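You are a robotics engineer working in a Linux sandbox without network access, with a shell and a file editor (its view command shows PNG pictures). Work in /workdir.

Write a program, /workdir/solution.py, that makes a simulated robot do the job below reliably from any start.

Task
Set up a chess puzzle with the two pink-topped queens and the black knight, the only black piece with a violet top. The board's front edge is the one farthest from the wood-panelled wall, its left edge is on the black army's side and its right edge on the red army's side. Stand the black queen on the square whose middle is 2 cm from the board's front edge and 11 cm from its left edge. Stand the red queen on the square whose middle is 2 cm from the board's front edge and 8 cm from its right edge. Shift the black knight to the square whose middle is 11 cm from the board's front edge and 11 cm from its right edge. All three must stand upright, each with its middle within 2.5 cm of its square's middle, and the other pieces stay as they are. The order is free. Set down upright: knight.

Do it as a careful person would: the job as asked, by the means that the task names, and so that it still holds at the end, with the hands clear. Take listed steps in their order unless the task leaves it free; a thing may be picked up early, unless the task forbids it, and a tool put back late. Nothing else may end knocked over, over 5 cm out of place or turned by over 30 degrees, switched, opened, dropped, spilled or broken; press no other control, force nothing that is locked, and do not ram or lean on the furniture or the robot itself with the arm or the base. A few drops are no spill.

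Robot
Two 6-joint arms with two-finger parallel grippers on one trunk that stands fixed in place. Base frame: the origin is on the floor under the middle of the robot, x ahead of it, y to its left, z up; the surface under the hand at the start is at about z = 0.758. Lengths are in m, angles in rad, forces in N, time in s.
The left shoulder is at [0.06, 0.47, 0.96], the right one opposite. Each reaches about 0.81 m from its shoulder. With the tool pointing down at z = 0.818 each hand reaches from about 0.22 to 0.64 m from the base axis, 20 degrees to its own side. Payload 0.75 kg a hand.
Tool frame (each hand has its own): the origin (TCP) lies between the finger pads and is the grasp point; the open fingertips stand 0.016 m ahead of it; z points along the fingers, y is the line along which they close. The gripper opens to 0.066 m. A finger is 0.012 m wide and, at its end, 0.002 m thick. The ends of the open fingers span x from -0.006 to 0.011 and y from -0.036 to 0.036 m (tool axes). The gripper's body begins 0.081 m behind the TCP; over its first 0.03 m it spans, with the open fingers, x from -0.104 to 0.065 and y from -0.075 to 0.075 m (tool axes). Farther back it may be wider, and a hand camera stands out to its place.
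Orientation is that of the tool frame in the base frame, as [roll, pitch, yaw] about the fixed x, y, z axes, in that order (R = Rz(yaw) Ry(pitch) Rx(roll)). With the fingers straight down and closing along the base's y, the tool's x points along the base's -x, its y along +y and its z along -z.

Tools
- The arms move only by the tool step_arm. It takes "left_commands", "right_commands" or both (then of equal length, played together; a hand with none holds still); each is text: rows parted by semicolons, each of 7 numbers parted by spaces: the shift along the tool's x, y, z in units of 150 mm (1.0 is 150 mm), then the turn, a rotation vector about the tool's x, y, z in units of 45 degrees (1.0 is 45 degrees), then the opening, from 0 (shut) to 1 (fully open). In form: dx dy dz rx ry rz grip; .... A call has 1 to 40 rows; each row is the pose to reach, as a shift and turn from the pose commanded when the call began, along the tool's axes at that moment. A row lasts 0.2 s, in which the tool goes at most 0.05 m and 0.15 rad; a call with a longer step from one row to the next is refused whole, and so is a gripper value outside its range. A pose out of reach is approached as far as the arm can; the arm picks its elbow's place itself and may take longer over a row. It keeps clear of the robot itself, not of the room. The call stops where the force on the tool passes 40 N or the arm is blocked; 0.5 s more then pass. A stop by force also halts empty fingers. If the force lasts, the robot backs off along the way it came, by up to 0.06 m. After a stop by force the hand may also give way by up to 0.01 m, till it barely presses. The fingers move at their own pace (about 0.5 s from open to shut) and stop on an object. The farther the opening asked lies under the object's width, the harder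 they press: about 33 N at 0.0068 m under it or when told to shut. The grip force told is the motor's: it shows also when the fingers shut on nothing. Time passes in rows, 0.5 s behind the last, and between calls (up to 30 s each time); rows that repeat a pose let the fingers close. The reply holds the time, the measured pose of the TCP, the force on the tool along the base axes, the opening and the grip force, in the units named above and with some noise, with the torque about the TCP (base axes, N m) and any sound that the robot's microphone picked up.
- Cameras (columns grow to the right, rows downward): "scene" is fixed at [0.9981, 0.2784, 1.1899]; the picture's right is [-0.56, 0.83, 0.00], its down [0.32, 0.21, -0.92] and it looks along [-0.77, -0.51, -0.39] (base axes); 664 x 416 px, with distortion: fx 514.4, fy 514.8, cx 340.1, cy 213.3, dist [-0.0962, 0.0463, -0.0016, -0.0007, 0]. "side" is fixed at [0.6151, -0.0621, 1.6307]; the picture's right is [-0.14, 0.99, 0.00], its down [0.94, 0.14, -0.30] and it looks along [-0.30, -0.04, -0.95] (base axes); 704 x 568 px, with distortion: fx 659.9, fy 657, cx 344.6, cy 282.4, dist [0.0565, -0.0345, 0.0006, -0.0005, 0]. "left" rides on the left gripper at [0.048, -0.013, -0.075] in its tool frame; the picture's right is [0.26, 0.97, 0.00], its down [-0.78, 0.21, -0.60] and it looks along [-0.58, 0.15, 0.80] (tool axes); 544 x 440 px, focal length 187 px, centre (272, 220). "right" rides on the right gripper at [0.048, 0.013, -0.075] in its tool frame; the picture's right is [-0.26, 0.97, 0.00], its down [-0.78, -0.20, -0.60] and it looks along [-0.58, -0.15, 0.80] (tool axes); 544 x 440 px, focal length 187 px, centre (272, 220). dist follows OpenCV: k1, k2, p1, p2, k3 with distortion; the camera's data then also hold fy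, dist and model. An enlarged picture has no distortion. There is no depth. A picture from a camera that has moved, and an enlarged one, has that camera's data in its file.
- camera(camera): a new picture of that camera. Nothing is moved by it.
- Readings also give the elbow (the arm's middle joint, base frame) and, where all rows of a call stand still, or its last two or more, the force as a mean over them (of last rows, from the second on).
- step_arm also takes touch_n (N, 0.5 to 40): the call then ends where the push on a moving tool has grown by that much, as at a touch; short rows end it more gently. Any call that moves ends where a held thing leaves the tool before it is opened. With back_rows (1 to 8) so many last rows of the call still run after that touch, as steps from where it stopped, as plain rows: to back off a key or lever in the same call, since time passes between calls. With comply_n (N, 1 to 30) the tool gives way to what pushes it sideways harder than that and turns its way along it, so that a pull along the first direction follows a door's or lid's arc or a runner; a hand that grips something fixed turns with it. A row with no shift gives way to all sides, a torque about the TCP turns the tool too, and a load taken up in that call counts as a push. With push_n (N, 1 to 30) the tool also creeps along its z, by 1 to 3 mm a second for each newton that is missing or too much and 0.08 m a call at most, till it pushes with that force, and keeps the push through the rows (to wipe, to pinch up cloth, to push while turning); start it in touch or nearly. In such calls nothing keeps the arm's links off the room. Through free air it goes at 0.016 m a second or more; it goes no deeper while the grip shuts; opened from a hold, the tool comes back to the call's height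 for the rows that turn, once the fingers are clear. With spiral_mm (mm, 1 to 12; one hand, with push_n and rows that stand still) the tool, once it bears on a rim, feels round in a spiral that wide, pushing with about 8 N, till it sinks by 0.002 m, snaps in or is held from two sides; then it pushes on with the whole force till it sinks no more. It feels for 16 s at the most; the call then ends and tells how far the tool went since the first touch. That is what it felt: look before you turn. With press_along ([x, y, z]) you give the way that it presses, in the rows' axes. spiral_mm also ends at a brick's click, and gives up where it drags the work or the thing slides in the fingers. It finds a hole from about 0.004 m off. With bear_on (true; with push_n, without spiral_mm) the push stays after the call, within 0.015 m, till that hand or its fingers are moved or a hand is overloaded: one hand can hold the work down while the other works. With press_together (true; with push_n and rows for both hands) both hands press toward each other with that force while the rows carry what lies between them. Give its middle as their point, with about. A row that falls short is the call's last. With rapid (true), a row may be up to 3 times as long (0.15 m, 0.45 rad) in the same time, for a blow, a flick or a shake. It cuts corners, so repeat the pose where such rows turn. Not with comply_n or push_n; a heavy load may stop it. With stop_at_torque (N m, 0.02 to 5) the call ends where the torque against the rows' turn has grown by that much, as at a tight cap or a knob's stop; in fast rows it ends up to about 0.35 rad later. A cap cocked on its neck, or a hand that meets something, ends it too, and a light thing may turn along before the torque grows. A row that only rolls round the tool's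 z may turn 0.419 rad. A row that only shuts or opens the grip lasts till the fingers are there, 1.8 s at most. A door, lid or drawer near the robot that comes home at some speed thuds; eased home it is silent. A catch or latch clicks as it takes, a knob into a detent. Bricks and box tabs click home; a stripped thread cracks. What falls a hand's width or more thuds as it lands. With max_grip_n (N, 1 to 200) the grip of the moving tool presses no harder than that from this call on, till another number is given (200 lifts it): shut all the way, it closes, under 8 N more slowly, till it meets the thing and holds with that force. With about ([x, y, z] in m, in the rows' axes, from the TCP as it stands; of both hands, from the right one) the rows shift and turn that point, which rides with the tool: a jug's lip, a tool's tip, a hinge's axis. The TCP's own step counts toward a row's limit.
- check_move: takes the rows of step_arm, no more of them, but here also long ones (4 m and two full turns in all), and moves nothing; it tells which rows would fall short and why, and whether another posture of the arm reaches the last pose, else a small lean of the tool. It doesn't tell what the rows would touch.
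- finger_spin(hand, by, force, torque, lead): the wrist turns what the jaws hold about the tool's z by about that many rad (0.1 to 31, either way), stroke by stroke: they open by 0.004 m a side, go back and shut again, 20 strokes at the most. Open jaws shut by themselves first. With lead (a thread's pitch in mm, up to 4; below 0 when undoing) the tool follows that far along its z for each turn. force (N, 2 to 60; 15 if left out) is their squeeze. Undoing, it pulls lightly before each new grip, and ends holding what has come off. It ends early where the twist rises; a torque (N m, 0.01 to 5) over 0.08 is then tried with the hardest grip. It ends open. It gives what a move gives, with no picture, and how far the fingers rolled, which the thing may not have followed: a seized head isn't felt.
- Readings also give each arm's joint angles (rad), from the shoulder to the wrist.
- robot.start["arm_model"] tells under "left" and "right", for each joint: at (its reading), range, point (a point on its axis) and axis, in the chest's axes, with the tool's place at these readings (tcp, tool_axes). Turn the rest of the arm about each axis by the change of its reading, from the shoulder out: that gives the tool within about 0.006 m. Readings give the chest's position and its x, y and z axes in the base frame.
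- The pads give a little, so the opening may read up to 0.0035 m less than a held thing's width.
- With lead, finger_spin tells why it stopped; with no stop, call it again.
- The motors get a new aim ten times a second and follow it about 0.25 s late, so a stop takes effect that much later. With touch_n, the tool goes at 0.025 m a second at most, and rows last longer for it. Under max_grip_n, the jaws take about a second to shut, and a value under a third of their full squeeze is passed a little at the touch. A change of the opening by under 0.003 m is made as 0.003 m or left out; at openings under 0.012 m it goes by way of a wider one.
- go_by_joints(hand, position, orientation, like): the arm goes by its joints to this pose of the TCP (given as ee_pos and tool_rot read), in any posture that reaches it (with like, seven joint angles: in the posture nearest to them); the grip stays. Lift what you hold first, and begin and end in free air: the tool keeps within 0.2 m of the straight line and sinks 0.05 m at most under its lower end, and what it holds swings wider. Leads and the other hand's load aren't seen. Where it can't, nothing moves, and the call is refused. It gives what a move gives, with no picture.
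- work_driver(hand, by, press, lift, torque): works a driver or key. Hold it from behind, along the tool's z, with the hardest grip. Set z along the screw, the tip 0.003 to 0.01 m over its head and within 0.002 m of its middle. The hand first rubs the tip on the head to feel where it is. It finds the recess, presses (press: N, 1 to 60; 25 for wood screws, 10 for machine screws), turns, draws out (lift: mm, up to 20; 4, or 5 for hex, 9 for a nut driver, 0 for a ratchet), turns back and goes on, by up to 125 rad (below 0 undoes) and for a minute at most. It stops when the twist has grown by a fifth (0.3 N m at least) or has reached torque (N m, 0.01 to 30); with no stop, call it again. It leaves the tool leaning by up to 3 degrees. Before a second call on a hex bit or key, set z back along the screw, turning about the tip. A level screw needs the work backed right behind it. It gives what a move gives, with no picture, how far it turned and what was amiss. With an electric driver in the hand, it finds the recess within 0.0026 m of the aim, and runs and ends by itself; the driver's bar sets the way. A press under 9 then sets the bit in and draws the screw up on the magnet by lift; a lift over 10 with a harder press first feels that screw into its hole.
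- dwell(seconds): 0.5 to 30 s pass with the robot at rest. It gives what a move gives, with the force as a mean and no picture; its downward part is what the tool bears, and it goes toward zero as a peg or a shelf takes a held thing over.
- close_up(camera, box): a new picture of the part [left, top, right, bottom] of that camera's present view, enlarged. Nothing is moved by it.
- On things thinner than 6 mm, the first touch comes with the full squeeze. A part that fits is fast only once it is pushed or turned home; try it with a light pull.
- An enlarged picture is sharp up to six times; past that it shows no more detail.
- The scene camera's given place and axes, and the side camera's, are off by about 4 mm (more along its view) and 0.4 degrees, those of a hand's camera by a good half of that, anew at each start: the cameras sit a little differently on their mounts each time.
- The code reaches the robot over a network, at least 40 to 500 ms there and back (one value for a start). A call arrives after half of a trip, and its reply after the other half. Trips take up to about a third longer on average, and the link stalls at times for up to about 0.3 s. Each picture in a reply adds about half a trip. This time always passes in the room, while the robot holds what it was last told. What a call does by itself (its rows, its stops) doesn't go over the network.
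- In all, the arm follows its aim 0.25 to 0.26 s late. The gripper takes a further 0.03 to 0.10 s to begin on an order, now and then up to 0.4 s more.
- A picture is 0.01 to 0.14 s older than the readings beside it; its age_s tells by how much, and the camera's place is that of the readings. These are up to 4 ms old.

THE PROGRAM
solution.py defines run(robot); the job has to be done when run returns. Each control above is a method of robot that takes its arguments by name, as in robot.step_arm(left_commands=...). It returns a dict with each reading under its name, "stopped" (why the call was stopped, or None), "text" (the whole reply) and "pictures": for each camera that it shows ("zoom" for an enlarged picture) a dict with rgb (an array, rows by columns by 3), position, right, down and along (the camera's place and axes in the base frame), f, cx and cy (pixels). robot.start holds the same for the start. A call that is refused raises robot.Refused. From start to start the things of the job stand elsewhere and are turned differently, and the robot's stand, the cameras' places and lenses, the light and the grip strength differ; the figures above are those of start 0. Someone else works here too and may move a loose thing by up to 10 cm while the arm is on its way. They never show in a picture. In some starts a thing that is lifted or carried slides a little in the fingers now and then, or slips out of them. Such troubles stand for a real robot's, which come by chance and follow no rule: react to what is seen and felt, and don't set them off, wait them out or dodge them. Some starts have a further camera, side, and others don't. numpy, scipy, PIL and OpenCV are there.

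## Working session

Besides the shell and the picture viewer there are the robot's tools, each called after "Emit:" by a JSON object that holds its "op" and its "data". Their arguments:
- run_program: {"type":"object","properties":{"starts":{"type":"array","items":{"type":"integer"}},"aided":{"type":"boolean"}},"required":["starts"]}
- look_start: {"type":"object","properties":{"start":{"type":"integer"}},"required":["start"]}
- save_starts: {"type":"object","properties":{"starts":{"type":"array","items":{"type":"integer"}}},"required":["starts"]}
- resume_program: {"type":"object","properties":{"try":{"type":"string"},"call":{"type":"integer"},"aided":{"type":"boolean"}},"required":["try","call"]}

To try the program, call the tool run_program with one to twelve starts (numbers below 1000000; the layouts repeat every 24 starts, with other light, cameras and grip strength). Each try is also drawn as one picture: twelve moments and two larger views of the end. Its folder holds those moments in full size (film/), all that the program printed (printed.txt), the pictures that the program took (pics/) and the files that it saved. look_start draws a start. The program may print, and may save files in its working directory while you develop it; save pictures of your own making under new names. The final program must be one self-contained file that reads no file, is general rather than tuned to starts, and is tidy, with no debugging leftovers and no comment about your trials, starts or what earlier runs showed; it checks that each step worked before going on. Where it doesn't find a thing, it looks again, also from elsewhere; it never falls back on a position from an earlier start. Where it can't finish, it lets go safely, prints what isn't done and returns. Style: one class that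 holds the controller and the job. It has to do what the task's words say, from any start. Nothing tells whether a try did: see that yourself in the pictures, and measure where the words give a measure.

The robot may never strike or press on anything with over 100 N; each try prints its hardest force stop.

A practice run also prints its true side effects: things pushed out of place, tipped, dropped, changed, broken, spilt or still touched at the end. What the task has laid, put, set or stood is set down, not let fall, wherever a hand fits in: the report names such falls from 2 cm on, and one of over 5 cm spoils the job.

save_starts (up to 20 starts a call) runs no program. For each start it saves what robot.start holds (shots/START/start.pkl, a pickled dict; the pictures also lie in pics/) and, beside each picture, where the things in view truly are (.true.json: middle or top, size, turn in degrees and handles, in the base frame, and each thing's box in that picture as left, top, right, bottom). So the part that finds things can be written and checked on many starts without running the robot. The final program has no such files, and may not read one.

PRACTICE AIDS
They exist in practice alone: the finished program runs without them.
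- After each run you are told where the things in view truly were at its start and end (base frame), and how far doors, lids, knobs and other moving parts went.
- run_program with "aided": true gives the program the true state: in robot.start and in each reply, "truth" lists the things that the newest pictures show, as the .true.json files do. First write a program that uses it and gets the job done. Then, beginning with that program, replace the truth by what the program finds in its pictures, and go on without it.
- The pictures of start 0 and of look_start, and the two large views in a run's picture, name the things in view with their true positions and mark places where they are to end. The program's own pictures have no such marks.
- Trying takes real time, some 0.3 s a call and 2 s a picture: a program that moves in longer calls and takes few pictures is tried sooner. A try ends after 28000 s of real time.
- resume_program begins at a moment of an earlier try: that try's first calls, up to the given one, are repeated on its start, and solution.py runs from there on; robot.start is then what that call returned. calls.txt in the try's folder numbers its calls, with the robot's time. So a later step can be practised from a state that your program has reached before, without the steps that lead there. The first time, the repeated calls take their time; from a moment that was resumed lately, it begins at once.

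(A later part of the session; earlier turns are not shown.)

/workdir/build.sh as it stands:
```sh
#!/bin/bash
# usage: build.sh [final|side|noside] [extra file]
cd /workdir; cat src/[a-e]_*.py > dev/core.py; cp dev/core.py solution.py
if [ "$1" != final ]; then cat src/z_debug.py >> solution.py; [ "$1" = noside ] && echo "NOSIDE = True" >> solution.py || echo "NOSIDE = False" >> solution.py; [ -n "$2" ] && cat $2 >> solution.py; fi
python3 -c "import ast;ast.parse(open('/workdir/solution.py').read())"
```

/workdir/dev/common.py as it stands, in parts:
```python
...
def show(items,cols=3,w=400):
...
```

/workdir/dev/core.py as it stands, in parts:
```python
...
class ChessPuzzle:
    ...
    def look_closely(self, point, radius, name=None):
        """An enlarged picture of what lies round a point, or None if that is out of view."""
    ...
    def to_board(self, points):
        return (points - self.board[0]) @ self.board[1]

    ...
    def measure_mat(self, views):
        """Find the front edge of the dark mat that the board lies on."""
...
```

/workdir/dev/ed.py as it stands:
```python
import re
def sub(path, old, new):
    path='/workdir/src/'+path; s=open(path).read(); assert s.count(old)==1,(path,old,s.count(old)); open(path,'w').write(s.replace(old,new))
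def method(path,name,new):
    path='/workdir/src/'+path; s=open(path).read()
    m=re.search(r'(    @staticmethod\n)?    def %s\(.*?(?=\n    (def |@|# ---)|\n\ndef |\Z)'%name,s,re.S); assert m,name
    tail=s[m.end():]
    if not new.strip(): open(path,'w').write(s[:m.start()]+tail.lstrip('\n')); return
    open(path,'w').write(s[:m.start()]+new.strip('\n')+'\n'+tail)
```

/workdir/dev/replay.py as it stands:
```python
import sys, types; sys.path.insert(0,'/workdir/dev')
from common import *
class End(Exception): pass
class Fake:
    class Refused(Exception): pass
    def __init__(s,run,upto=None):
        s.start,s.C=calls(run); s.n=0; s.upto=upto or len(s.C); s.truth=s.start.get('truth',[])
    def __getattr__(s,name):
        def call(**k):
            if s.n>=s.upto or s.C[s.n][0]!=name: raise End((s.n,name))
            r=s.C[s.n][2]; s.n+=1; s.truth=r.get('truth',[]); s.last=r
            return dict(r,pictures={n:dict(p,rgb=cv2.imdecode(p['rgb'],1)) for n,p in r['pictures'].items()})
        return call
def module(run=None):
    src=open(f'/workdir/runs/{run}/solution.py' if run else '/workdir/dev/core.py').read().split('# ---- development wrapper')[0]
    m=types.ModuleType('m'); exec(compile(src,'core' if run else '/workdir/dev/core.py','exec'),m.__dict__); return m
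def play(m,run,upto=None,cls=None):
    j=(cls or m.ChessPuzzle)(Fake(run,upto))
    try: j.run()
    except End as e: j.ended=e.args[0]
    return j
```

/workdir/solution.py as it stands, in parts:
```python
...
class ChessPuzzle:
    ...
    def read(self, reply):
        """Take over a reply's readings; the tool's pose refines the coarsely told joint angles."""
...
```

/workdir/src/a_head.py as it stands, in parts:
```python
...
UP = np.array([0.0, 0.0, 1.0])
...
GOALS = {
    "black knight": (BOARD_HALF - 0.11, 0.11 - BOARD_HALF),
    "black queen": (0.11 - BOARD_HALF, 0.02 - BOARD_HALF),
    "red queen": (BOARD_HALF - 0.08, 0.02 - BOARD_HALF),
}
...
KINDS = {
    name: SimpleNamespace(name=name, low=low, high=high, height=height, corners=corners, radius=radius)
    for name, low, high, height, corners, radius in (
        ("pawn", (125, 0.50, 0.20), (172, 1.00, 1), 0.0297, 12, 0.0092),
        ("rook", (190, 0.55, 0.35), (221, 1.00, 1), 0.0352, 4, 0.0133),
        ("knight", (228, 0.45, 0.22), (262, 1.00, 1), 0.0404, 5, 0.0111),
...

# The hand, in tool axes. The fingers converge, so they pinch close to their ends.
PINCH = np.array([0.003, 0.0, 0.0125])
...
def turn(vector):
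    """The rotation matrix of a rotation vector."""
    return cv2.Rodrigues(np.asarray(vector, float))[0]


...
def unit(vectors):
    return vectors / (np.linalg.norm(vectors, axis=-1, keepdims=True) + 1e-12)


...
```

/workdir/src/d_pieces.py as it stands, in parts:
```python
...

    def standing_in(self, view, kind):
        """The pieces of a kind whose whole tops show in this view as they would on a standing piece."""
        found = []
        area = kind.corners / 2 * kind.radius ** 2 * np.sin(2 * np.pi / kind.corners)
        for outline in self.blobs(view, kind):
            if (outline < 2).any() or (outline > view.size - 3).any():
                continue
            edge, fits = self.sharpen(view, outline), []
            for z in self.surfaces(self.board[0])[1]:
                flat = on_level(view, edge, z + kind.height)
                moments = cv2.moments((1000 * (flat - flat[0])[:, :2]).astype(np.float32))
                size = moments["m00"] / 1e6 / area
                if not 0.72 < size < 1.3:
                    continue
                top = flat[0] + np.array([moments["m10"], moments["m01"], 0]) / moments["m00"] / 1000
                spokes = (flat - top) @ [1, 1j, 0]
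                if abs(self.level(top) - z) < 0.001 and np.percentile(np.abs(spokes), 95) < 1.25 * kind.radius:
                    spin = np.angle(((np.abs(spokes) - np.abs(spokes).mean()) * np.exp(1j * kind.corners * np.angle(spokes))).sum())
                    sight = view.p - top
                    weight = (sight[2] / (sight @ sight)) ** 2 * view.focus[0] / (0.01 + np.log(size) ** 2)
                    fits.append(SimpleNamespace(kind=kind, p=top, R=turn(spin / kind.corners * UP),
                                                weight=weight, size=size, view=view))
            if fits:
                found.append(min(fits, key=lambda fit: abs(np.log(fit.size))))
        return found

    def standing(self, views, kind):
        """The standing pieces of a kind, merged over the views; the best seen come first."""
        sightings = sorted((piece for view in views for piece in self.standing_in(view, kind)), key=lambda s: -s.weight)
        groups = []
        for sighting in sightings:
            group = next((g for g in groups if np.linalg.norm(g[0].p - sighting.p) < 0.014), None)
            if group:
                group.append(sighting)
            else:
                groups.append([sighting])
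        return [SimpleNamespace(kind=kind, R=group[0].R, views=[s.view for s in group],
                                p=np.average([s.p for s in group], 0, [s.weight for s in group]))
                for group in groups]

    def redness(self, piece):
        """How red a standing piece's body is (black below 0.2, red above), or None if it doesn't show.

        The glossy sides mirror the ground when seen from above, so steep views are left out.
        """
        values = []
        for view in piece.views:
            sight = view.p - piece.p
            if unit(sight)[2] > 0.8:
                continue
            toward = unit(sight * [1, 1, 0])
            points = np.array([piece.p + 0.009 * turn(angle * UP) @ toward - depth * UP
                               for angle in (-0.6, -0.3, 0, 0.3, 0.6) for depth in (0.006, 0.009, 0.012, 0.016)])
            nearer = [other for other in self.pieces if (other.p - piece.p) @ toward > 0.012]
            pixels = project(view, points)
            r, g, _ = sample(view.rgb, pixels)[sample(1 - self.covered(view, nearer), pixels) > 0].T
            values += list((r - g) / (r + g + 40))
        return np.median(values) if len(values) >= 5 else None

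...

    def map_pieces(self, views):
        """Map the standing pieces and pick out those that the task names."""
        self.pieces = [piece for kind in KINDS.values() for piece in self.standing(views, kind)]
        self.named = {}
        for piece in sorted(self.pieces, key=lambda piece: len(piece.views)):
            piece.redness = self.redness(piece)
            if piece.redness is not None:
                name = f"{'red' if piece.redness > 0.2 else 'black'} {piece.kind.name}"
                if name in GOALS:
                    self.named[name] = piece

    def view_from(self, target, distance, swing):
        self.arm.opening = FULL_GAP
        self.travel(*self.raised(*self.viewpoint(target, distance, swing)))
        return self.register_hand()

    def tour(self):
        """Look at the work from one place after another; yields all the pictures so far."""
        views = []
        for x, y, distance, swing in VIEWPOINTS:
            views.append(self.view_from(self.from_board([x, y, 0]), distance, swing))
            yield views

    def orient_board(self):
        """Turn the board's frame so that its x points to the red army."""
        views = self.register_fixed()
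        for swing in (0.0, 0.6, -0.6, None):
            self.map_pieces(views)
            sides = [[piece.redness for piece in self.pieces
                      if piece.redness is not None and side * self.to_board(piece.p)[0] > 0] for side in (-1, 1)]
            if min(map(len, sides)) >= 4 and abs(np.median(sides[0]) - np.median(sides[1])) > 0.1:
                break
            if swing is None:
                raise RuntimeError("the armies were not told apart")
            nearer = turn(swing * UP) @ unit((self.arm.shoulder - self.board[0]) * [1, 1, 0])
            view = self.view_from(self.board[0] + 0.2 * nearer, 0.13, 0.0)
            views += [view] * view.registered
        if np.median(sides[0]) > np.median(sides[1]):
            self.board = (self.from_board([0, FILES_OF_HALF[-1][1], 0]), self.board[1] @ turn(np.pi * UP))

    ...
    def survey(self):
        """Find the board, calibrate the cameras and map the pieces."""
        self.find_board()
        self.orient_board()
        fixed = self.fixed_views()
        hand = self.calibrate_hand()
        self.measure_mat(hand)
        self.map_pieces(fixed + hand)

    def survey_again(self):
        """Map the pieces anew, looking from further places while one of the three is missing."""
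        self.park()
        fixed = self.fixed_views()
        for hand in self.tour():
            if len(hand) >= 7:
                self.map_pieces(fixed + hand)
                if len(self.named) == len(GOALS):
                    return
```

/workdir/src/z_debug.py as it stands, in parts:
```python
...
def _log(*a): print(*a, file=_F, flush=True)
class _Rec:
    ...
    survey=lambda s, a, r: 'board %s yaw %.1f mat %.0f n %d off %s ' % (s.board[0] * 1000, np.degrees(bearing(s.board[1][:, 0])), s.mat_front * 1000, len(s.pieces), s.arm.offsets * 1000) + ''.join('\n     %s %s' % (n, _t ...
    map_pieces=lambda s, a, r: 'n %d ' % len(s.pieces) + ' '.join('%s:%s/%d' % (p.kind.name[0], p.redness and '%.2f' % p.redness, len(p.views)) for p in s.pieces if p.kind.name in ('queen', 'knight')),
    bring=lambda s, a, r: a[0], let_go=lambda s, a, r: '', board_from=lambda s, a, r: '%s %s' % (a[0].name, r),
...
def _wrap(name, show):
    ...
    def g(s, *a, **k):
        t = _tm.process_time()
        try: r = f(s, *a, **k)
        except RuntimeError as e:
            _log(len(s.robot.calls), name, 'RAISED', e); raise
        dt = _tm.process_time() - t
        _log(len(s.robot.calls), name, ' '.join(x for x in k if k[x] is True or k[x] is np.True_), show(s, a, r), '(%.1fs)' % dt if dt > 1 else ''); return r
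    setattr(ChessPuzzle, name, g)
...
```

```bash
cd /workdir && for s in 12 19; do echo == $s; grep -E "board_from|map_pieces|RAISED|STOP|SOUND|False" runs/008_start$s/log.txt | cut -c1-170 | head -7; done; cat > dev/sum.sh <<'E'
#!/bin/bash
# summary of odd things in runs
for d in "$@"; do echo "== $d: $(grep map_pieces $d/log.txt | awk '{printf "%s ",$4}') | $(grep measure_held $d/log.txt | grep -v RAISED | tr -d '[]' | awk '{printf "%s,%s ",$3,$5}' | cut -c1-170)"; grep -E "RAISED|STOP|SOUND|False|Error" $d/log.txt | cut -c1-200 | head -12; done
E
chmod +x dev/sum.sh; dev/sum.sh runs/007* runs/008*; python3 -c "
import sys; sys.path.insert(0,'dev')
from common import *
show([('008_start12',[9,11,19,21,23]),('008_start19',[9])])"
```

```text
== 12
6 board_from  scene True (1.2s)
7 map_pieces  n 27 k:0.53/1 k:-0.04/1 k:0.57/1 q:0.02/1 
23 map_pieces  n 32 k:0.57/4 k:0.51/7 k:-0.01/7 q:None/2 q:0.07/4 
96 map_pieces  n 32 k:0.02/8 k:0.59/4 k:0.51/6 q:None/2 q:-0.02/7 
98 map_pieces  n 32 k:0.02/8 k:0.59/4 k:0.51/6 q:None/3 q:-0.02/8 
100 map_pieces  n 32 k:0.01/9 k:0.59/4 k:0.51/6 q:None/3 q:-0.02/9 
102 map_pieces  n 32 k:0.51/7 k:0.01/10 k:0.59/5 q:None/3 q:-0.02/9 
== 19
6 board_from  scene True (1.1s)
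7 map_pieces  n 20 k:0.60/1 k:0.51/1 k:-0.05/1 q:0.03/1 
23 map_pieces  n 34 k:0.61/4 k:0.55/5 k:0.04/6 q:None/1 q:0.08/6 
97 map_pieces  n 32 k:0.04/7 k:0.61/4 k:0.52/4 q:None/1 q:-0.00/5 
99 map_pieces  n 32 k:0.04/7 k:0.61/4 k:0.52/4 q:None/2 q:-0.01/6 
101 map_pieces  n 32 k:0.03/8 k:0.61/4 k:0.52/4 q:None/2 q:-0.00/7 
103 map_pieces  n 33 k:0.52/5 k:0.04/9 k:0.60/5 q:None/2 q:-0.00/7 
== runs/007_start1: 26 32 32  | -6.4,-3.4 -6.4,-3.4 -6.1,-3.7 -6.3,-3.5 -6.3,-3.4 -2.7,-3.4 -2.6,-3.5 -1.4,-1.9 -1.3,-2.1 -0.9,-2.7 1.9,-5.8 1.9,-5.8 2.,-6. 2.,-5.9 2.,-5.9 
== runs/007_start2: 29 31 31  | -4.7,-2.1 -4.9,-1.9 -5.6,-1.7 -5.9,-1.3 -5.8,-1.3 1.1,-5.6 1.1,-5.6 1.,-5.5 1.,-5.4 0.8,-5.4 3.3,-5.7 3.2,-5.6 3.3,-5.8 3.3,-5.9 2.9,-5.9 
== runs/007_start3: 28 33 34 33  | -5.2,-2.9 -5.2,-2.8 -5.,-3.1 -5.1,-3. -5.1,-2.9 -2.8,-4.1 -2.8,-4.1 -2.6,-4.4 -2.5,-4.4 -2.5,-4.4 3.1,-6. 3.,-6. 3.2,-4. 3.2,-3.9 2.8,-3.9 
56 fit_top  False mid [449.1  17.8 760.5] tilt 0.0 | err [-0.9  2.8 -2.5] true tilt 0 
56 bring RAISED the piece is not where it was seen before
== runs/007_start4: 27 31 31  | -7.2,-2.6 -7.3,-2.5 -7.1,-2.8 -7.1,-2.8 -7.3,-2.6 -9.2,-3.6 -9.3,-3.5 -8.8,-4.2 -8.8,-4.2 -9.,-4.1 6.1,-4.7 6.,-4.5 5.7,-4. 5.8,-4.1 5.8,-4.7 
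== runs/007_start5: 29 31 31  | -9.,-0.5 -8.6,-1. -9.8,0.8 -10.1,1.1 -9.6,0.6 -6.,2. -6.,2. -5.6,1.4 -5.6,1.4 -5.7,1.5 -0.2,-3.9 -0.1,-4.1 0.2,-4.6 -0.1,-4.1 -0.2,-4.1 
== runs/007_start6: 26 31 31  | -3.3,-9.9 -3.,-10.2 -2.9,-10.1 -2.9,-10.2 -2.8,-10.2 -2.6,-4.4 -2.6,-4.4 -2.3,-4.9 -2.3,-4.9 -2.4,-4.9 4.2,-3.6 4.2,-3.5 4.3,-3.7 4.2,-3.7 4.3,-3.8 
== runs/008_start10: 26 34 35  | -8.1,-1.7 -8.2,-1.5 -7.4,-2.7 -7.5,-2.6 -7.5,-2.5 -9.,-4.9 -8.9,-5. -8.5,-5.4 -8.7,-5.2 -8.5,-5.5 2.7,-6.7 2.7,-6.6 2.9,-5.6 2.7,-5.2 2.9,-5.5 
== runs/008_start12: 27 32 32 32 32 32 32 32 32 32 32 32 32 32 33 33 33 33  | -3.9,-5.5 -3.9,-5.5 -4.,-5.4 -4.,-5.3 -4.1,-5.3 -7.3,-4. -7.5,-3.8 -5.8,-1.9 -6.1,-1.5 -6.,-1.6 
== runs/008_start14: 25 35 34  | -5.5,-4. -5.6,-3.9 -5.3,-4.1 -5.4,-3.9 -5.4,-3.8 -3.5,-3.9 -3.5,-3.9 -3.2,-4.2 -3.1,-4.3 -3.2,-4.1 3.1,-5.7 3.1,-5.7 3.2,-5.9 3.1,-5.7 3.,-5.6 
== runs/008_start17: 27 32 31  | -1.2,-3.6 -1.2,-3.6 -1.1,-3.7 -1.2,-3.6 -1.1,-3.7 -0.4,-4. -0.4,-4. -0.4,-4. -0.5,-4. -0.5,-4. 2.7,-6.3 2.7,-6.3 2.7,-6.4 2.6,-6.3 2.7,-6.4 
== runs/008_start19: 20 34 32 32 32 33 32 32 32 33 33 33 33 34 33 33 33 35  | -5.3,-0.4 -5.2,-0.5 -5.1,-0.7 -5.1,-0.7 -5.2,-0.6 -7.8,-2.5 -7.7,-2.7 -7.7,-2.7 -7.6,-2.8 -7.9,-2.7 
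== runs/008_start7: 28 32 33  | -7.5,-3. -7.4,-2.9 -7.1,-3.4 -7.2,-3.3 -7.4,-3.1 -3.9,-2.8 -3.8,-2.9 -2.2,-0.9 -2.2,-1. -2.2,-0.9 1.1,-6.3 1.1,-6.3 1.1,-5.1 1.2,-5.2 1.2,-5.2 
== runs/008_start8: 27 32 31  | -3.2,-1.7 -3.2,-1.7 -3.2,-1.7 -3.2,-1.7 -3.1,-1.8 -0.4,-3.8 -0.5,-3.7 -0.6,-3.5 -0.6,-3.6 -0.4,-3.9 3.1,-6.8 3.1,-6.7 3.1,-6.9 3.,-6.6 2.9,-6.5 
== runs/008_start9: 29 34 33  | -5.5,-1.7 -5.4,-1.7 -5.2,-2.1 -5.3,-1.9 -5.3,-1.9 -7.7,-3.4 -7.8,-3.2 -7.4,-3.7 -7.5,-3.7 -7.9,-3.3 1.9,-5.5 1.9,-5.6 2.1,-5.8 1.9,-5.6 1.9,-5.5 
```

View /workdir/view/s.png

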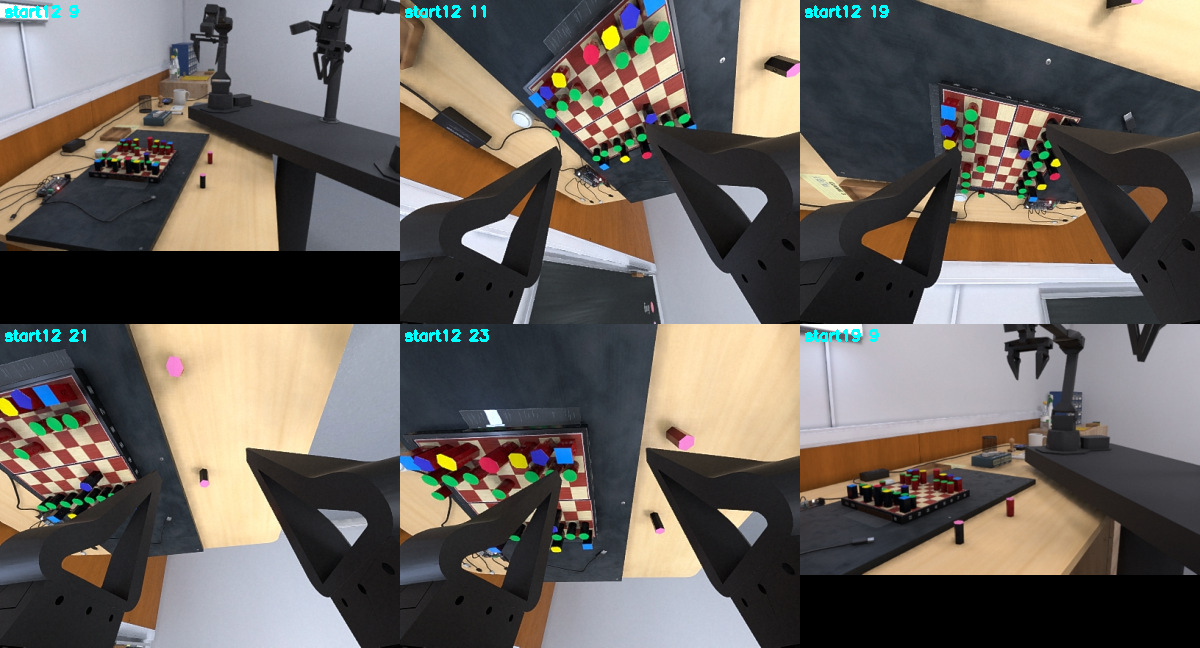

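```bash
cd /workdir/dev && cat > t5.py <<'E'
from replay import *
np.set_printoptions(precision=0,suppress=True)
for run in sys.argv[1:]:
    m=module(run); j=play(m,run,23)
    P=np.array([j.to_board(p.p) for p in j.pieces])
    d=np.linalg.norm(P[:,None,:2]-P[:,:2],axis=-1)+np.eye(len(P))
    print(run,len(P),'minviews on board',sorted(len(p.views) for p,q in zip(j.pieces,P) if np.abs(q[:2]).max()<.12)[:6])
    for p,q,dd in zip(j.pieces,P,d.min(1)):
        if (np.abs(q[:2]).max()>.12 and p.kind.name!='queen') or dd<0.02: print('   ',p.kind.name,q*1000,[v.name[0]+'%.0f'%(1000*np.linalg.norm(v.p-p.p)) for v in p.views],'%.0f'%(dd*1000))
E
python3 t5.py 008_start{10,14,19,9} 007_start3
```

```text
008_start10 34 minviews on board [1, 1, 2, 2, 2, 2]
    pawn [ 25. 142.  10.] ['r267', 'r326', 'r364', 'r406'] 61
    pawn [-34. 128.  10.] ['s997'] 48
    rook [-75. 154.  15.] ['s998'] 48
    rook [145. 157.  15.] ['s1116'] 74
008_start14 35 minviews on board [1, 1, 2, 3, 4, 4]
    pawn [ 25. 142.  10.] ['r272', 'r255', 'r326', 'r365'] 32
    rook [148. 158.  15.] ['s1090'] 77
    rook [-74. 154.  15.] ['s967'] 57
008_start19 34 minviews on board [1, 3, 4, 4, 4, 4]
    pawn [ 25. 143.  10.] ['r268', 'r255', 'r332', 'r364', 's1021'] 32
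    rook [-67. 159.  15.] ['s984'] 62
    king [-126.   -8.   31.] ['r279'] 23
008_start9 34 minviews on board [4, 4, 4, 4, 4, 5]
    pawn [ 25. 142.  10.] ['r269', 'r258', 'r398', 'r364'] 36
    pawn [ -5. 122.  30.] ['s846'] 36
    rook [100. 127.  15.] ['r385'] 30
    king [-127.   -7.   31.] ['r284'] 23
007_start3 33 minviews on board [1, 3, 3, 4, 4, 4]
    pawn [ 25. 142.  10.] ['r273', 'r260', 'r319', 'r383', 'r363'] 62
    rook [-121.  133.   15.] ['r506'] 41
```

```bash
cd /workdir && python3 - <<'E'
import sys; sys.path.insert(0,'/workdir/dev')
from ed import *
method('d_pieces.py','standing','''
    def standing(self, views, kind):
        """The standing pieces of a kind, merged over the views; the best seen come first."""
        groups, pieces = [], []
        for sighting in sorted((s for view in views for s in self.standing_in(view, kind)), key=lambda s: -s.weight):
            group = next((g for g in groups if np.linalg.norm(g[0].p - sighting.p) < 0.014), None)
            if group:
                group.append(sighting)
            else:
                groups.append([sighting])
        for group in sorted(groups, key=len, reverse=True):
            # A partly hidden top looks like a whole one farther along the same ray.
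            if not all(any(np.linalg.norm(np.cross(piece.p - s.p, unit(s.p - s.view.p))) < 0.009 for piece in pieces)
                       for s in group):
                top = np.average([s.p for s in group], 0, [s.weight for s in group])
                pieces.append(SimpleNamespace(kind=kind, p=top, R=group[0].R, views=[s.view for s in group]))
        return pieces
''')
method('d_pieces.py','map_pieces','''
    def map_pieces(self, views):
        self.pieces = [piece for kind in KINDS.values() for piece in self.standing(views, kind)]

    def side_views(self, point):
        """Yields pictures that show a point from the side: the fixed cameras' first, then the hand's."""
        for name in self.fixed:
            view = self.look_closely(point, 0.05, name)
            if view:
                yield view
        for swing in (0.0, 0.6, -0.6):
            yield self.glance(point, 0.2, swing)

    def name_pieces(self):
        """Pick out the pieces that the task names, looking from the side at those whose colour didn't show."""
        self.named = {}
        for piece in self.pieces:
            if not any(name.endswith(piece.kind.name) and name not in self.named for name in GOALS):
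                continue
            further = self.side_views(piece.p)
            while (redness := self.redness(piece)) is None and (view := next(further, None)):
                if any(np.linalg.norm(seen.p - piece.p) < 0.014 for seen in self.standing_in(view, piece.kind)):
                    piece.views.append(view)
            if redness is not None:
                self.named.setdefault(f"{'red' if redness > REDNESS else 'black'} {piece.kind.name}", piece)
''')
sub('d_pieces.py','''    def tour(self):''','''    def glance(self, target, distance, swing):
        """A flat view of a target from this far, swung off the arm's direction."""
        nearer = turn(swing * UP) @ unit((self.arm.shoulder - target) * [1, 1, 0])
        return self.view_from(target + distance * nearer, 0.1, 0.0)

    def tour(self):''')
sub('d_pieces.py','''            nearer = turn(swing * UP) @ unit((self.arm.shoulder - self.board[0]) * [1, 1, 0])
            view = self.view_from(self.board[0] + 0.2 * nearer, 0.13, 0.0)
''','''            view = self.glance(self.board[0], 0.2, swing)
''')
sub('d_pieces.py','''            sides = [[piece.redness for piece in self.pieces
                      if piece.redness is not None and side * self.to_board(piece.p)[0] > 0] for side in (-1, 1)]
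''','''            rated = [(self.to_board(piece.p)[0], self.redness(piece)) for piece in self.pieces]
            sides = [[redness for x, redness in rated if redness is not None and side * x > 0] for side in (-1, 1)]
''')
sub('d_pieces.py','''        self.measure_mat(hand)
        self.map_pieces(fixed + hand)
''','''        self.measure_mat(hand)
        self.map_pieces(fixed + hand)
        self.name_pieces()
''')
sub('d_pieces.py','''                if len(self.named) == len(GOALS):''','''                self.name_pieces()
                if self.named.keys() >= GOALS.keys():''')
sub('d_pieces.py','''How red a standing piece's body is (black below 0.2, red above), or''','''How red a standing piece's body is, or''')
sub('a_head.py','''# The hand, in tool axes.''','''# A body that is redder than this belongs to the red army.
REDNESS = 0.27

# The hand, in tool axes.''')
E
./build.sh side
```

```text
(no output)
```

Emit:
{"op": "run_program", "data": {"starts": [43,60,45,46,47,42]}}

```text
start 43: the program ran to its end; ended at 16 s after 12 calls; force stops 0; side effects: none; picture: runs/009_start43/film.png
truly, at the start (base frame, m): chess knight middle [0.639, -0.147, 0.798], turned -123.0 degrees; chess square e5 top [0.615, -0.213, 0.778], turned -135.0 degrees; chess queen middle [0.517, 0.04, 0.763], turned 156.0 degrees; chess square h4 top [0.577, -0.13, 0.778], turned -135.0 degrees; chess queen middle [0.375, -0.083, 0.763], turned -151.0 degrees; chess square h6 top [0.536, -0.174, 0.778], turned -135.0 degrees; chess rook middle [0.497, -0.217, 0.795], turned -136.0 degrees; chess knight middle [0.516, -0.237, 0.798], turned -105.0 degrees; chess pawn middle [0.519, -0.194, 0.793], turned -143.0 degrees; chess bishop middle [0.535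, -0.253, 0.798], turned -49.0 degrees; chess pawn middle [0.535, -0.212, 0.793], turned 175.0 degrees; chess king middle [0.554, -0.273, 0.803], turned -93.0 degrees; chess pawn middle [0.556, -0.231, 0.793], turned -80.0 degrees; chess bishop middle [0.595, -0.314, 0.798], turned -77.0 degrees; chess board middle [0.593, -0.257, 0.769], turned -135.0 degrees; chess pawn middle [0.618, -0.253, 0.793], turned -141.0 degrees
truly, at the end (base frame, m): chess knight middle [0.639, -0.147, 0.798], turned -123.0 degrees; chess square e5 top [0.615, -0.213, 0.778], turned -135.0 degrees; chess queen middle [0.517, 0.04, 0.763], turned 156.0 degrees; chess square h4 top [0.577, -0.13, 0.778], turned -135.0 degrees; chess queen middle [0.375, -0.083, 0.763], turned -151.0 degrees; chess square h6 top [0.536, -0.174, 0.778], turned -135.0 degrees; chess rook middle [0.497, -0.217, 0.795], turned -136.0 degrees; chess knight middle [0.516, -0.237, 0.798], turned -105.0 degrees; chess bishop middle [0.535, -0.253, 0.798], turned -49.0 degrees; chess pawn middle [0.519, -0.194, 0.793], turned -143.0 degrees; chess pawn middle [0.535, -0.212, 0.793], turned 175.0 degrees; chess king middle [0.554, -0.273, 0.803], turned -93.0 degrees; chess pawn middle [0.556, -0.231, 0.793], turned -80.0 degrees; chess bishop middle [0.595, -0.314, 0.798], turned -77.0 degrees
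CRASH AttributeError("'types.SimpleNamespace' object has no attribute 'redness'")

start 60: the program ran to its end; ended at 16 s after 12 calls; force stops 0; side effects: none; picture: runs/009_start60/film.png
truly, at the start (base frame, m): chess knight middle [0.622, -0.156, 0.798], turned 79.0 degrees; chess square e5 top [0.615, -0.213, 0.778], turned -135.0 degrees; chess queen middle [0.516, 0.034, 0.763], turned 54.0 degrees; chess square h4 top [0.577, -0.13, 0.778], turned -135.0 degrees; chess queen middle [0.387, -0.107, 0.763], turned -179.0 degrees; chess square h6 top [0.536, -0.174, 0.778], turned -135.0 degrees; chess rook middle [0.497, -0.217, 0.795], turned -136.0 degrees; chess knight middle [0.516, -0.237, 0.798], turned -105.0 degrees; chess bishop middle [0.535, -0.253, 0.798], turned -49.0 degrees; chess king middle [0.554, -0.273, 0.803], turned -93.0 degrees; chess pawn middle [0.519, -0.194, 0.793], turned -143.0 degrees; chess pawn middle [0.535, -0.212, 0.793], turned 175.0 degrees; chess pawn middle [0.556, -0.231, 0.793], turned -80.0 degrees; chess bishop middle [0.595, -0.314, 0.798], turned -77.0 degrees; chess board middle [0.593, -0.257, 0.769], turned -135.0 degrees; chess pawn middle [0.616, -0.291, 0.793], turned -65.0 degrees
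truly, at the end (base frame, m): chess knight middle [0.622, -0.156, 0.798], turned 79.0 degrees; chess square e5 top [0.615, -0.213, 0.778], turned -135.0 degrees; chess queen middle [0.516, 0.034, 0.763], turned 54.0 degrees; chess square h4 top [0.577, -0.13, 0.778], turned -135.0 degrees; chess queen middle [0.387, -0.107, 0.763], turned -179.0 degrees; chess square h6 top [0.536, -0.174, 0.778], turned -135.0 degrees; chess rook middle [0.497, -0.217, 0.795], turned -136.0 degrees; chess knight middle [0.516, -0.237, 0.798], turned -105.0 degrees; chess bishop middle [0.535, -0.253, 0.798], turned -49.0 degrees; chess pawn middle [0.519, -0.194, 0.793], turned -143.0 degrees; chess pawn middle [0.535, -0.212, 0.793], turned 175.0 degrees; chess king middle [0.554, -0.273, 0.803], turned -93.0 degrees; chess pawn middle [0.556, -0.231, 0.793], turned -80.0 degrees; chess bishop middle [0.595, -0.314, 0.798], turned -77.0 degrees
CRASH AttributeError("'types.SimpleNamespace' object has no attribute 'redness'")

start 45: the program ran to its end; ended at 15 s after 12 calls; force stops 0; side effects: none; picture: runs/009_start45/film.png
truly, at the start (base frame, m): chess knight middle [0.603, -0.182, 0.798], turned -123.0 degrees; chess square e5 top [0.58, -0.249, 0.778], turned -135.0 degrees; chess queen middle [0.467, -0.012, 0.763], turned -31.0 degrees; chess square h4 top [0.541, -0.165, 0.778], turned -135.0 degrees; chess queen middle [0.414, -0.073, 0.763], turned -127.0 degrees; chess square h6 top [0.501, -0.209, 0.778], turned -135.0 degrees; chess rook middle [0.461, -0.252, 0.795], turned -136.0 degrees; chess knight middle [0.48, -0.272, 0.798], turned -105.0 degrees; chess bishop middle [0.5, -0.288, 0.798], turned -49.0 degrees; chess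 king middle [0.519, -0.308, 0.803], turned -93.0 degrees; chess pawn middle [0.483, -0.229, 0.793], turned -143.0 degrees; chess pawn middle [0.5, -0.247, 0.793], turned 175.0 degrees; chess pawn middle [0.52, -0.266, 0.793], turned -80.0 degrees; chess bishop middle [0.56, -0.349, 0.798], turned -77.0 degrees; chess board middle [0.558, -0.292, 0.769], turned -135.0 degrees; chess pawn middle [0.58, -0.326, 0.793], turned -65.0 degrees
truly, at the end (base frame, m): chess knight middle [0.603, -0.182, 0.798], turned -123.0 degrees; chess square e5 top [0.58, -0.249, 0.778], turned -135.0 degrees; chess queen middle [0.467, -0.012, 0.763], turned -31.0 degrees; chess square h4 top [0.541, -0.165, 0.778], turned -135.0 degrees; chess queen middle [0.414, -0.073, 0.763], turned -127.0 degrees; chess square h6 top [0.501, -0.209, 0.778], turned -135.0 degrees; chess rook middle [0.461, -0.252, 0.795], turned -136.0 degrees; chess knight middle [0.48, -0.272, 0.798], turned -105.0 degrees; chess pawn middle [0.483, -0.229, 0.793], turned -143.0 degrees; chess bishop middle [0.5, -0.288, 0.798], turned -49.0 degrees; chess pawn middle [0.5, -0.247, 0.793], turned 175.0 degrees; chess king middle [0.519, -0.308, 0.803], turned -93.0 degrees; chess pawn middle [0.52, -0.266, 0.793], turned -80.0 degrees; chess bishop middle [0.56, -0.349, 0.798], turned -77.0 degrees; chess board middle [0.558, -0.292, 0.769], turned -135.0 degrees; chess pawn middle [0.583, -0.288, 0.793], turned -141.0 degrees
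CRASH AttributeError("'types.SimpleNamespace' object has no attribute 'redness'")

start 46: the program ran to its end; ended at 18 s after 12 calls; force stops 0; side effects: none; picture: runs/009_start46/film.png
truly, at the start (base frame, m): chess knight middle [0.639, -0.147, 0.798], turned -123.0 degrees; chess square e5 top [0.615, -0.213, 0.778], turned -135.0 degrees; chess queen middle [0.491, 0.048, 0.763], turned -43.0 degrees; chess square h4 top [0.577, -0.13, 0.778], turned -135.0 degrees; chess queen middle [0.366, -0.054, 0.763], turned 152.0 degrees; chess square h6 top [0.536, -0.174, 0.778], turned -135.0 degrees; chess rook middle [0.497, -0.217, 0.795], turned -136.0 degrees; chess knight middle [0.516, -0.237, 0.798], turned -105.0 degrees; chess bishop middle [0.535, -0.253, 0.798], turned -49.0 degrees; chess king middle [0.554, -0.273, 0.803], turned -93.0 degrees; chess pawn middle [0.519, -0.194, 0.793], turned -143.0 degrees; chess pawn middle [0.535, -0.212, 0.793], turned 175.0 degrees; chess pawn middle [0.556, -0.231, 0.793], turned -80.0 degrees; chess bishop middle [0.595, -0.314, 0.798], turned -77.0 degrees; chess board middle [0.593, -0.257, 0.769], turned -135.0 degrees; chess knight middle [0.618, -0.334, 0.798], turned -77.0 degrees
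truly, at the end (base frame, m): chess knight middle [0.639, -0.147, 0.798], turned -123.0 degrees; chess square e5 top [0.615, -0.213, 0.778], turned -135.0 degrees; chess queen middle [0.491, 0.048, 0.763], turned -43.0 degrees; chess square h4 top [0.577, -0.13, 0.778], turned -135.0 degrees; chess queen middle [0.366, -0.054, 0.763], turned 152.0 degrees; chess square h6 top [0.536, -0.174, 0.778], turned -135.0 degrees; chess rook middle [0.497, -0.217, 0.795], turned -136.0 degrees; chess knight middle [0.516, -0.237, 0.798], turned -105.0 degrees; chess pawn middle [0.519, -0.194, 0.793], turned -143.0 degrees; chess bishop middle [0.535, -0.253, 0.798], turned -49.0 degrees; chess pawn middle [0.535, -0.212, 0.793], turned 175.0 degrees; chess king middle [0.554, -0.273, 0.803], turned -93.0 degrees; chess pawn middle [0.556, -0.231, 0.793], turned -80.0 degrees; chess bishop middle [0.595, -0.314, 0.798], turned -77.0 degrees
CRASH AttributeError("'types.SimpleNamespace' object has no attribute 'redness'")

start 47: the program ran to its end; ended at 14 s after 12 calls; force stops 0; side effects: none; picture: runs/009_start47/film.png
truly, at the start (base frame, m): chess knight middle [0.639, -0.147, 0.798], turned -123.0 degrees; chess square e5 top [0.615, -0.213, 0.778], turned -135.0 degrees; chess queen middle [0.498, 0.048, 0.763], turned -129.0 degrees; chess square h4 top [0.577, -0.13, 0.778], turned -135.0 degrees; chess queen middle [0.393, -0.082, 0.763], turned 66.0 degrees; chess square h6 top [0.536, -0.174, 0.778], turned -135.0 degrees; chess knight middle [0.516, -0.237, 0.798], turned -105.0 degrees; chess king middle [0.554, -0.273, 0.803], turned -93.0 degrees; chess bishop middle [0.535, -0.253, 0.798], turned -49.0 degrees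; chess rook middle [0.497, -0.217, 0.795], turned -136.0 degrees; chess pawn middle [0.535, -0.212, 0.793], turned 175.0 degrees; chess pawn middle [0.556, -0.231, 0.793], turned -80.0 degrees; chess pawn middle [0.519, -0.194, 0.793], turned -143.0 degrees; chess bishop middle [0.595, -0.314, 0.798], turned -77.0 degrees; chess knight middle [0.618, -0.334, 0.798], turned -77.0 degrees; chess pawn middle [0.616, -0.291, 0.793], turned -65.0 degrees
truly, at the end (base frame, m): chess knight middle [0.639, -0.147, 0.798], turned -123.0 degrees; chess square e5 top [0.615, -0.213, 0.778], turned -135.0 degrees; chess queen middle [0.498, 0.048, 0.763], turned -129.0 degrees; chess square h4 top [0.577, -0.13, 0.778], turned -135.0 degrees; chess queen middle [0.393, -0.082, 0.763], turned 66.0 degrees; chess square h6 top [0.536, -0.174, 0.778], turned -135.0 degrees; chess rook middle [0.497, -0.217, 0.795], turned -136.0 degrees; chess knight middle [0.516, -0.237, 0.798], turned -105.0 degrees; chess bishop middle [0.535, -0.253, 0.798], turned -49.0 degrees; chess pawn middle [0.519, -0.194, 0.793], turned -143.0 degrees; chess king middle [0.554, -0.273, 0.803], turned -93.0 degrees; chess pawn middle [0.535, -0.212, 0.793], turned 175.0 degrees; chess pawn middle [0.556, -0.231, 0.793], turned -80.0 degrees; chess bishop middle [0.595, -0.314, 0.798], turned -77.0 degrees
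CRASH AttributeError("'types.SimpleNamespace' object has no attribute 'redness'")

start 42: the program ran to its end; ended at 14 s after 12 calls; force stops 0; side effects: none; picture: runs/009_start42/film.png
truly, at the start (base frame, m): chess knight middle [0.603, -0.182, 0.798], turned -123.0 degrees; chess square e5 top [0.58, -0.249, 0.778], turned -135.0 degrees; chess queen middle [0.46, 0.007, 0.763], turned 157.0 degrees; chess square h4 top [0.541, -0.166, 0.778], turned -135.0 degrees; chess queen middle [0.368, -0.079, 0.763], turned 19.0 degrees; chess square h6 top [0.501, -0.209, 0.778], turned -135.0 degrees; chess king middle [0.519, -0.308, 0.803], turned -93.0 degrees; chess bishop middle [0.5, -0.288, 0.798], turned -49.0 degrees; chess knight middle [0.48, -0.272, 0.798], turned -105.0 degrees; chess rook middle [0.461, -0.252, 0.795], turned -136.0 degrees; chess bishop middle [0.56, -0.349, 0.798], turned -77.0 degrees; chess pawn middle [0.52, -0.267, 0.793], turned -80.0 degrees; chess knight middle [0.582, -0.369, 0.798], turned -77.0 degrees; chess pawn middle [0.5, -0.247, 0.793], turned 175.0 degrees; chess pawn middle [0.483, -0.23, 0.793], turned -143.0 degrees; chess pawn middle [0.58, -0.327, 0.793], turned -65.0 degrees
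truly, at the end (base frame, m): chess knight middle [0.603, -0.182, 0.798], turned -123.0 degrees; chess square e5 top [0.58, -0.249, 0.778], turned -135.0 degrees; chess queen middle [0.46, 0.007, 0.763], turned 157.0 degrees; chess square h4 top [0.541, -0.166, 0.778], turned -135.0 degrees; chess queen middle [0.368, -0.079, 0.763], turned 19.0 degrees; chess square h6 top [0.501, -0.209, 0.778], turned -135.0 degrees; chess rook middle [0.461, -0.252, 0.795], turned -136.0 degrees; chess knight middle [0.48, -0.272, 0.798], turned -105.0 degrees; chess pawn middle [0.483, -0.23, 0.793], turned -143.0 degrees; chess bishop middle [0.5, -0.288, 0.798], turned -49.0 degrees; chess pawn middle [0.5, -0.247, 0.793], turned 175.0 degrees; chess king middle [0.519, -0.308, 0.803], turned -93.0 degrees; chess pawn middle [0.52, -0.267, 0.793], turned -80.0 degrees; chess bishop middle [0.56, -0.349, 0.798], turned -77.0 degrees; chess board middle [0.558, -0.293, 0.769], turned -135.0 degrees; chess pawn middle [0.583, -0.288, 0.793], turned -141.0 degrees
CRASH AttributeError("'types.SimpleNamespace' object has no attribute 'redness'")
```

```bash
cd /workdir && python3 - <<'E'
import sys; sys.path.insert(0,'/workdir/dev')
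from ed import *
sub('z_debug.py',"p.redness and '%.2f' % p.redness","s.redness(p) and '%.2f' % s.redness(p)")
sub('z_debug.py',"""        _log(len(s.robot.calls), name, ' '.join(x for x in k if k[x] is True or k[x] is np.True_), show(s, a, r),""","""        try: text = show(s, a, r)
        except Exception as e: text = 'LOGFAIL %r' % e
        _log(len(s.robot.calls), name, ' '.join(x for x in k if k[x] is True or k[x] is np.True_), text,""")
E
cat > dev/smoke.py <<'E'
from replay import *
os.makedirs('/tmp/smoke',exist_ok=True); os.chdir('/tmp/smoke')
m=types.ModuleType('m'); exec(compile(open('/workdir/solution.py').read(),'/workdir/solution.py','exec'),m.__dict__)
m.NOSIDE=False
f=Fake(sys.argv[1],int(sys.argv[2]) if len(sys.argv)>2 else None)
try: m.run(f)
except End as e: pass
print('reached',f.n,'of',len(f.C)); os.system('grep LOGFAIL log.txt | head -3; tail -4 log.txt | cut -c1-160')
E
./build.sh side; cd dev; python3 smoke.py 008_start14
```

```text
120 move  [ 454.8 -200.4  893.1] hd 57 lean -0 str 496 err [ 0.8 -1.  -0.8] gap 66.0 
121 register  right [ 0.4 -0.1  0.3] [ 0.  -0.1  0.1] 
121 map_pieces  n 31 k:0.02/8 k:0.53/6 k:0.61/4 q:-0.00/7 q:0.54/7 
122 move  [ 279.6 -265.5 1109.9] hd 43 lean 9 str 439 err [ 0.3 -2.5  0.4] gap 66.0 
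undone []
reached 122 of 122
```

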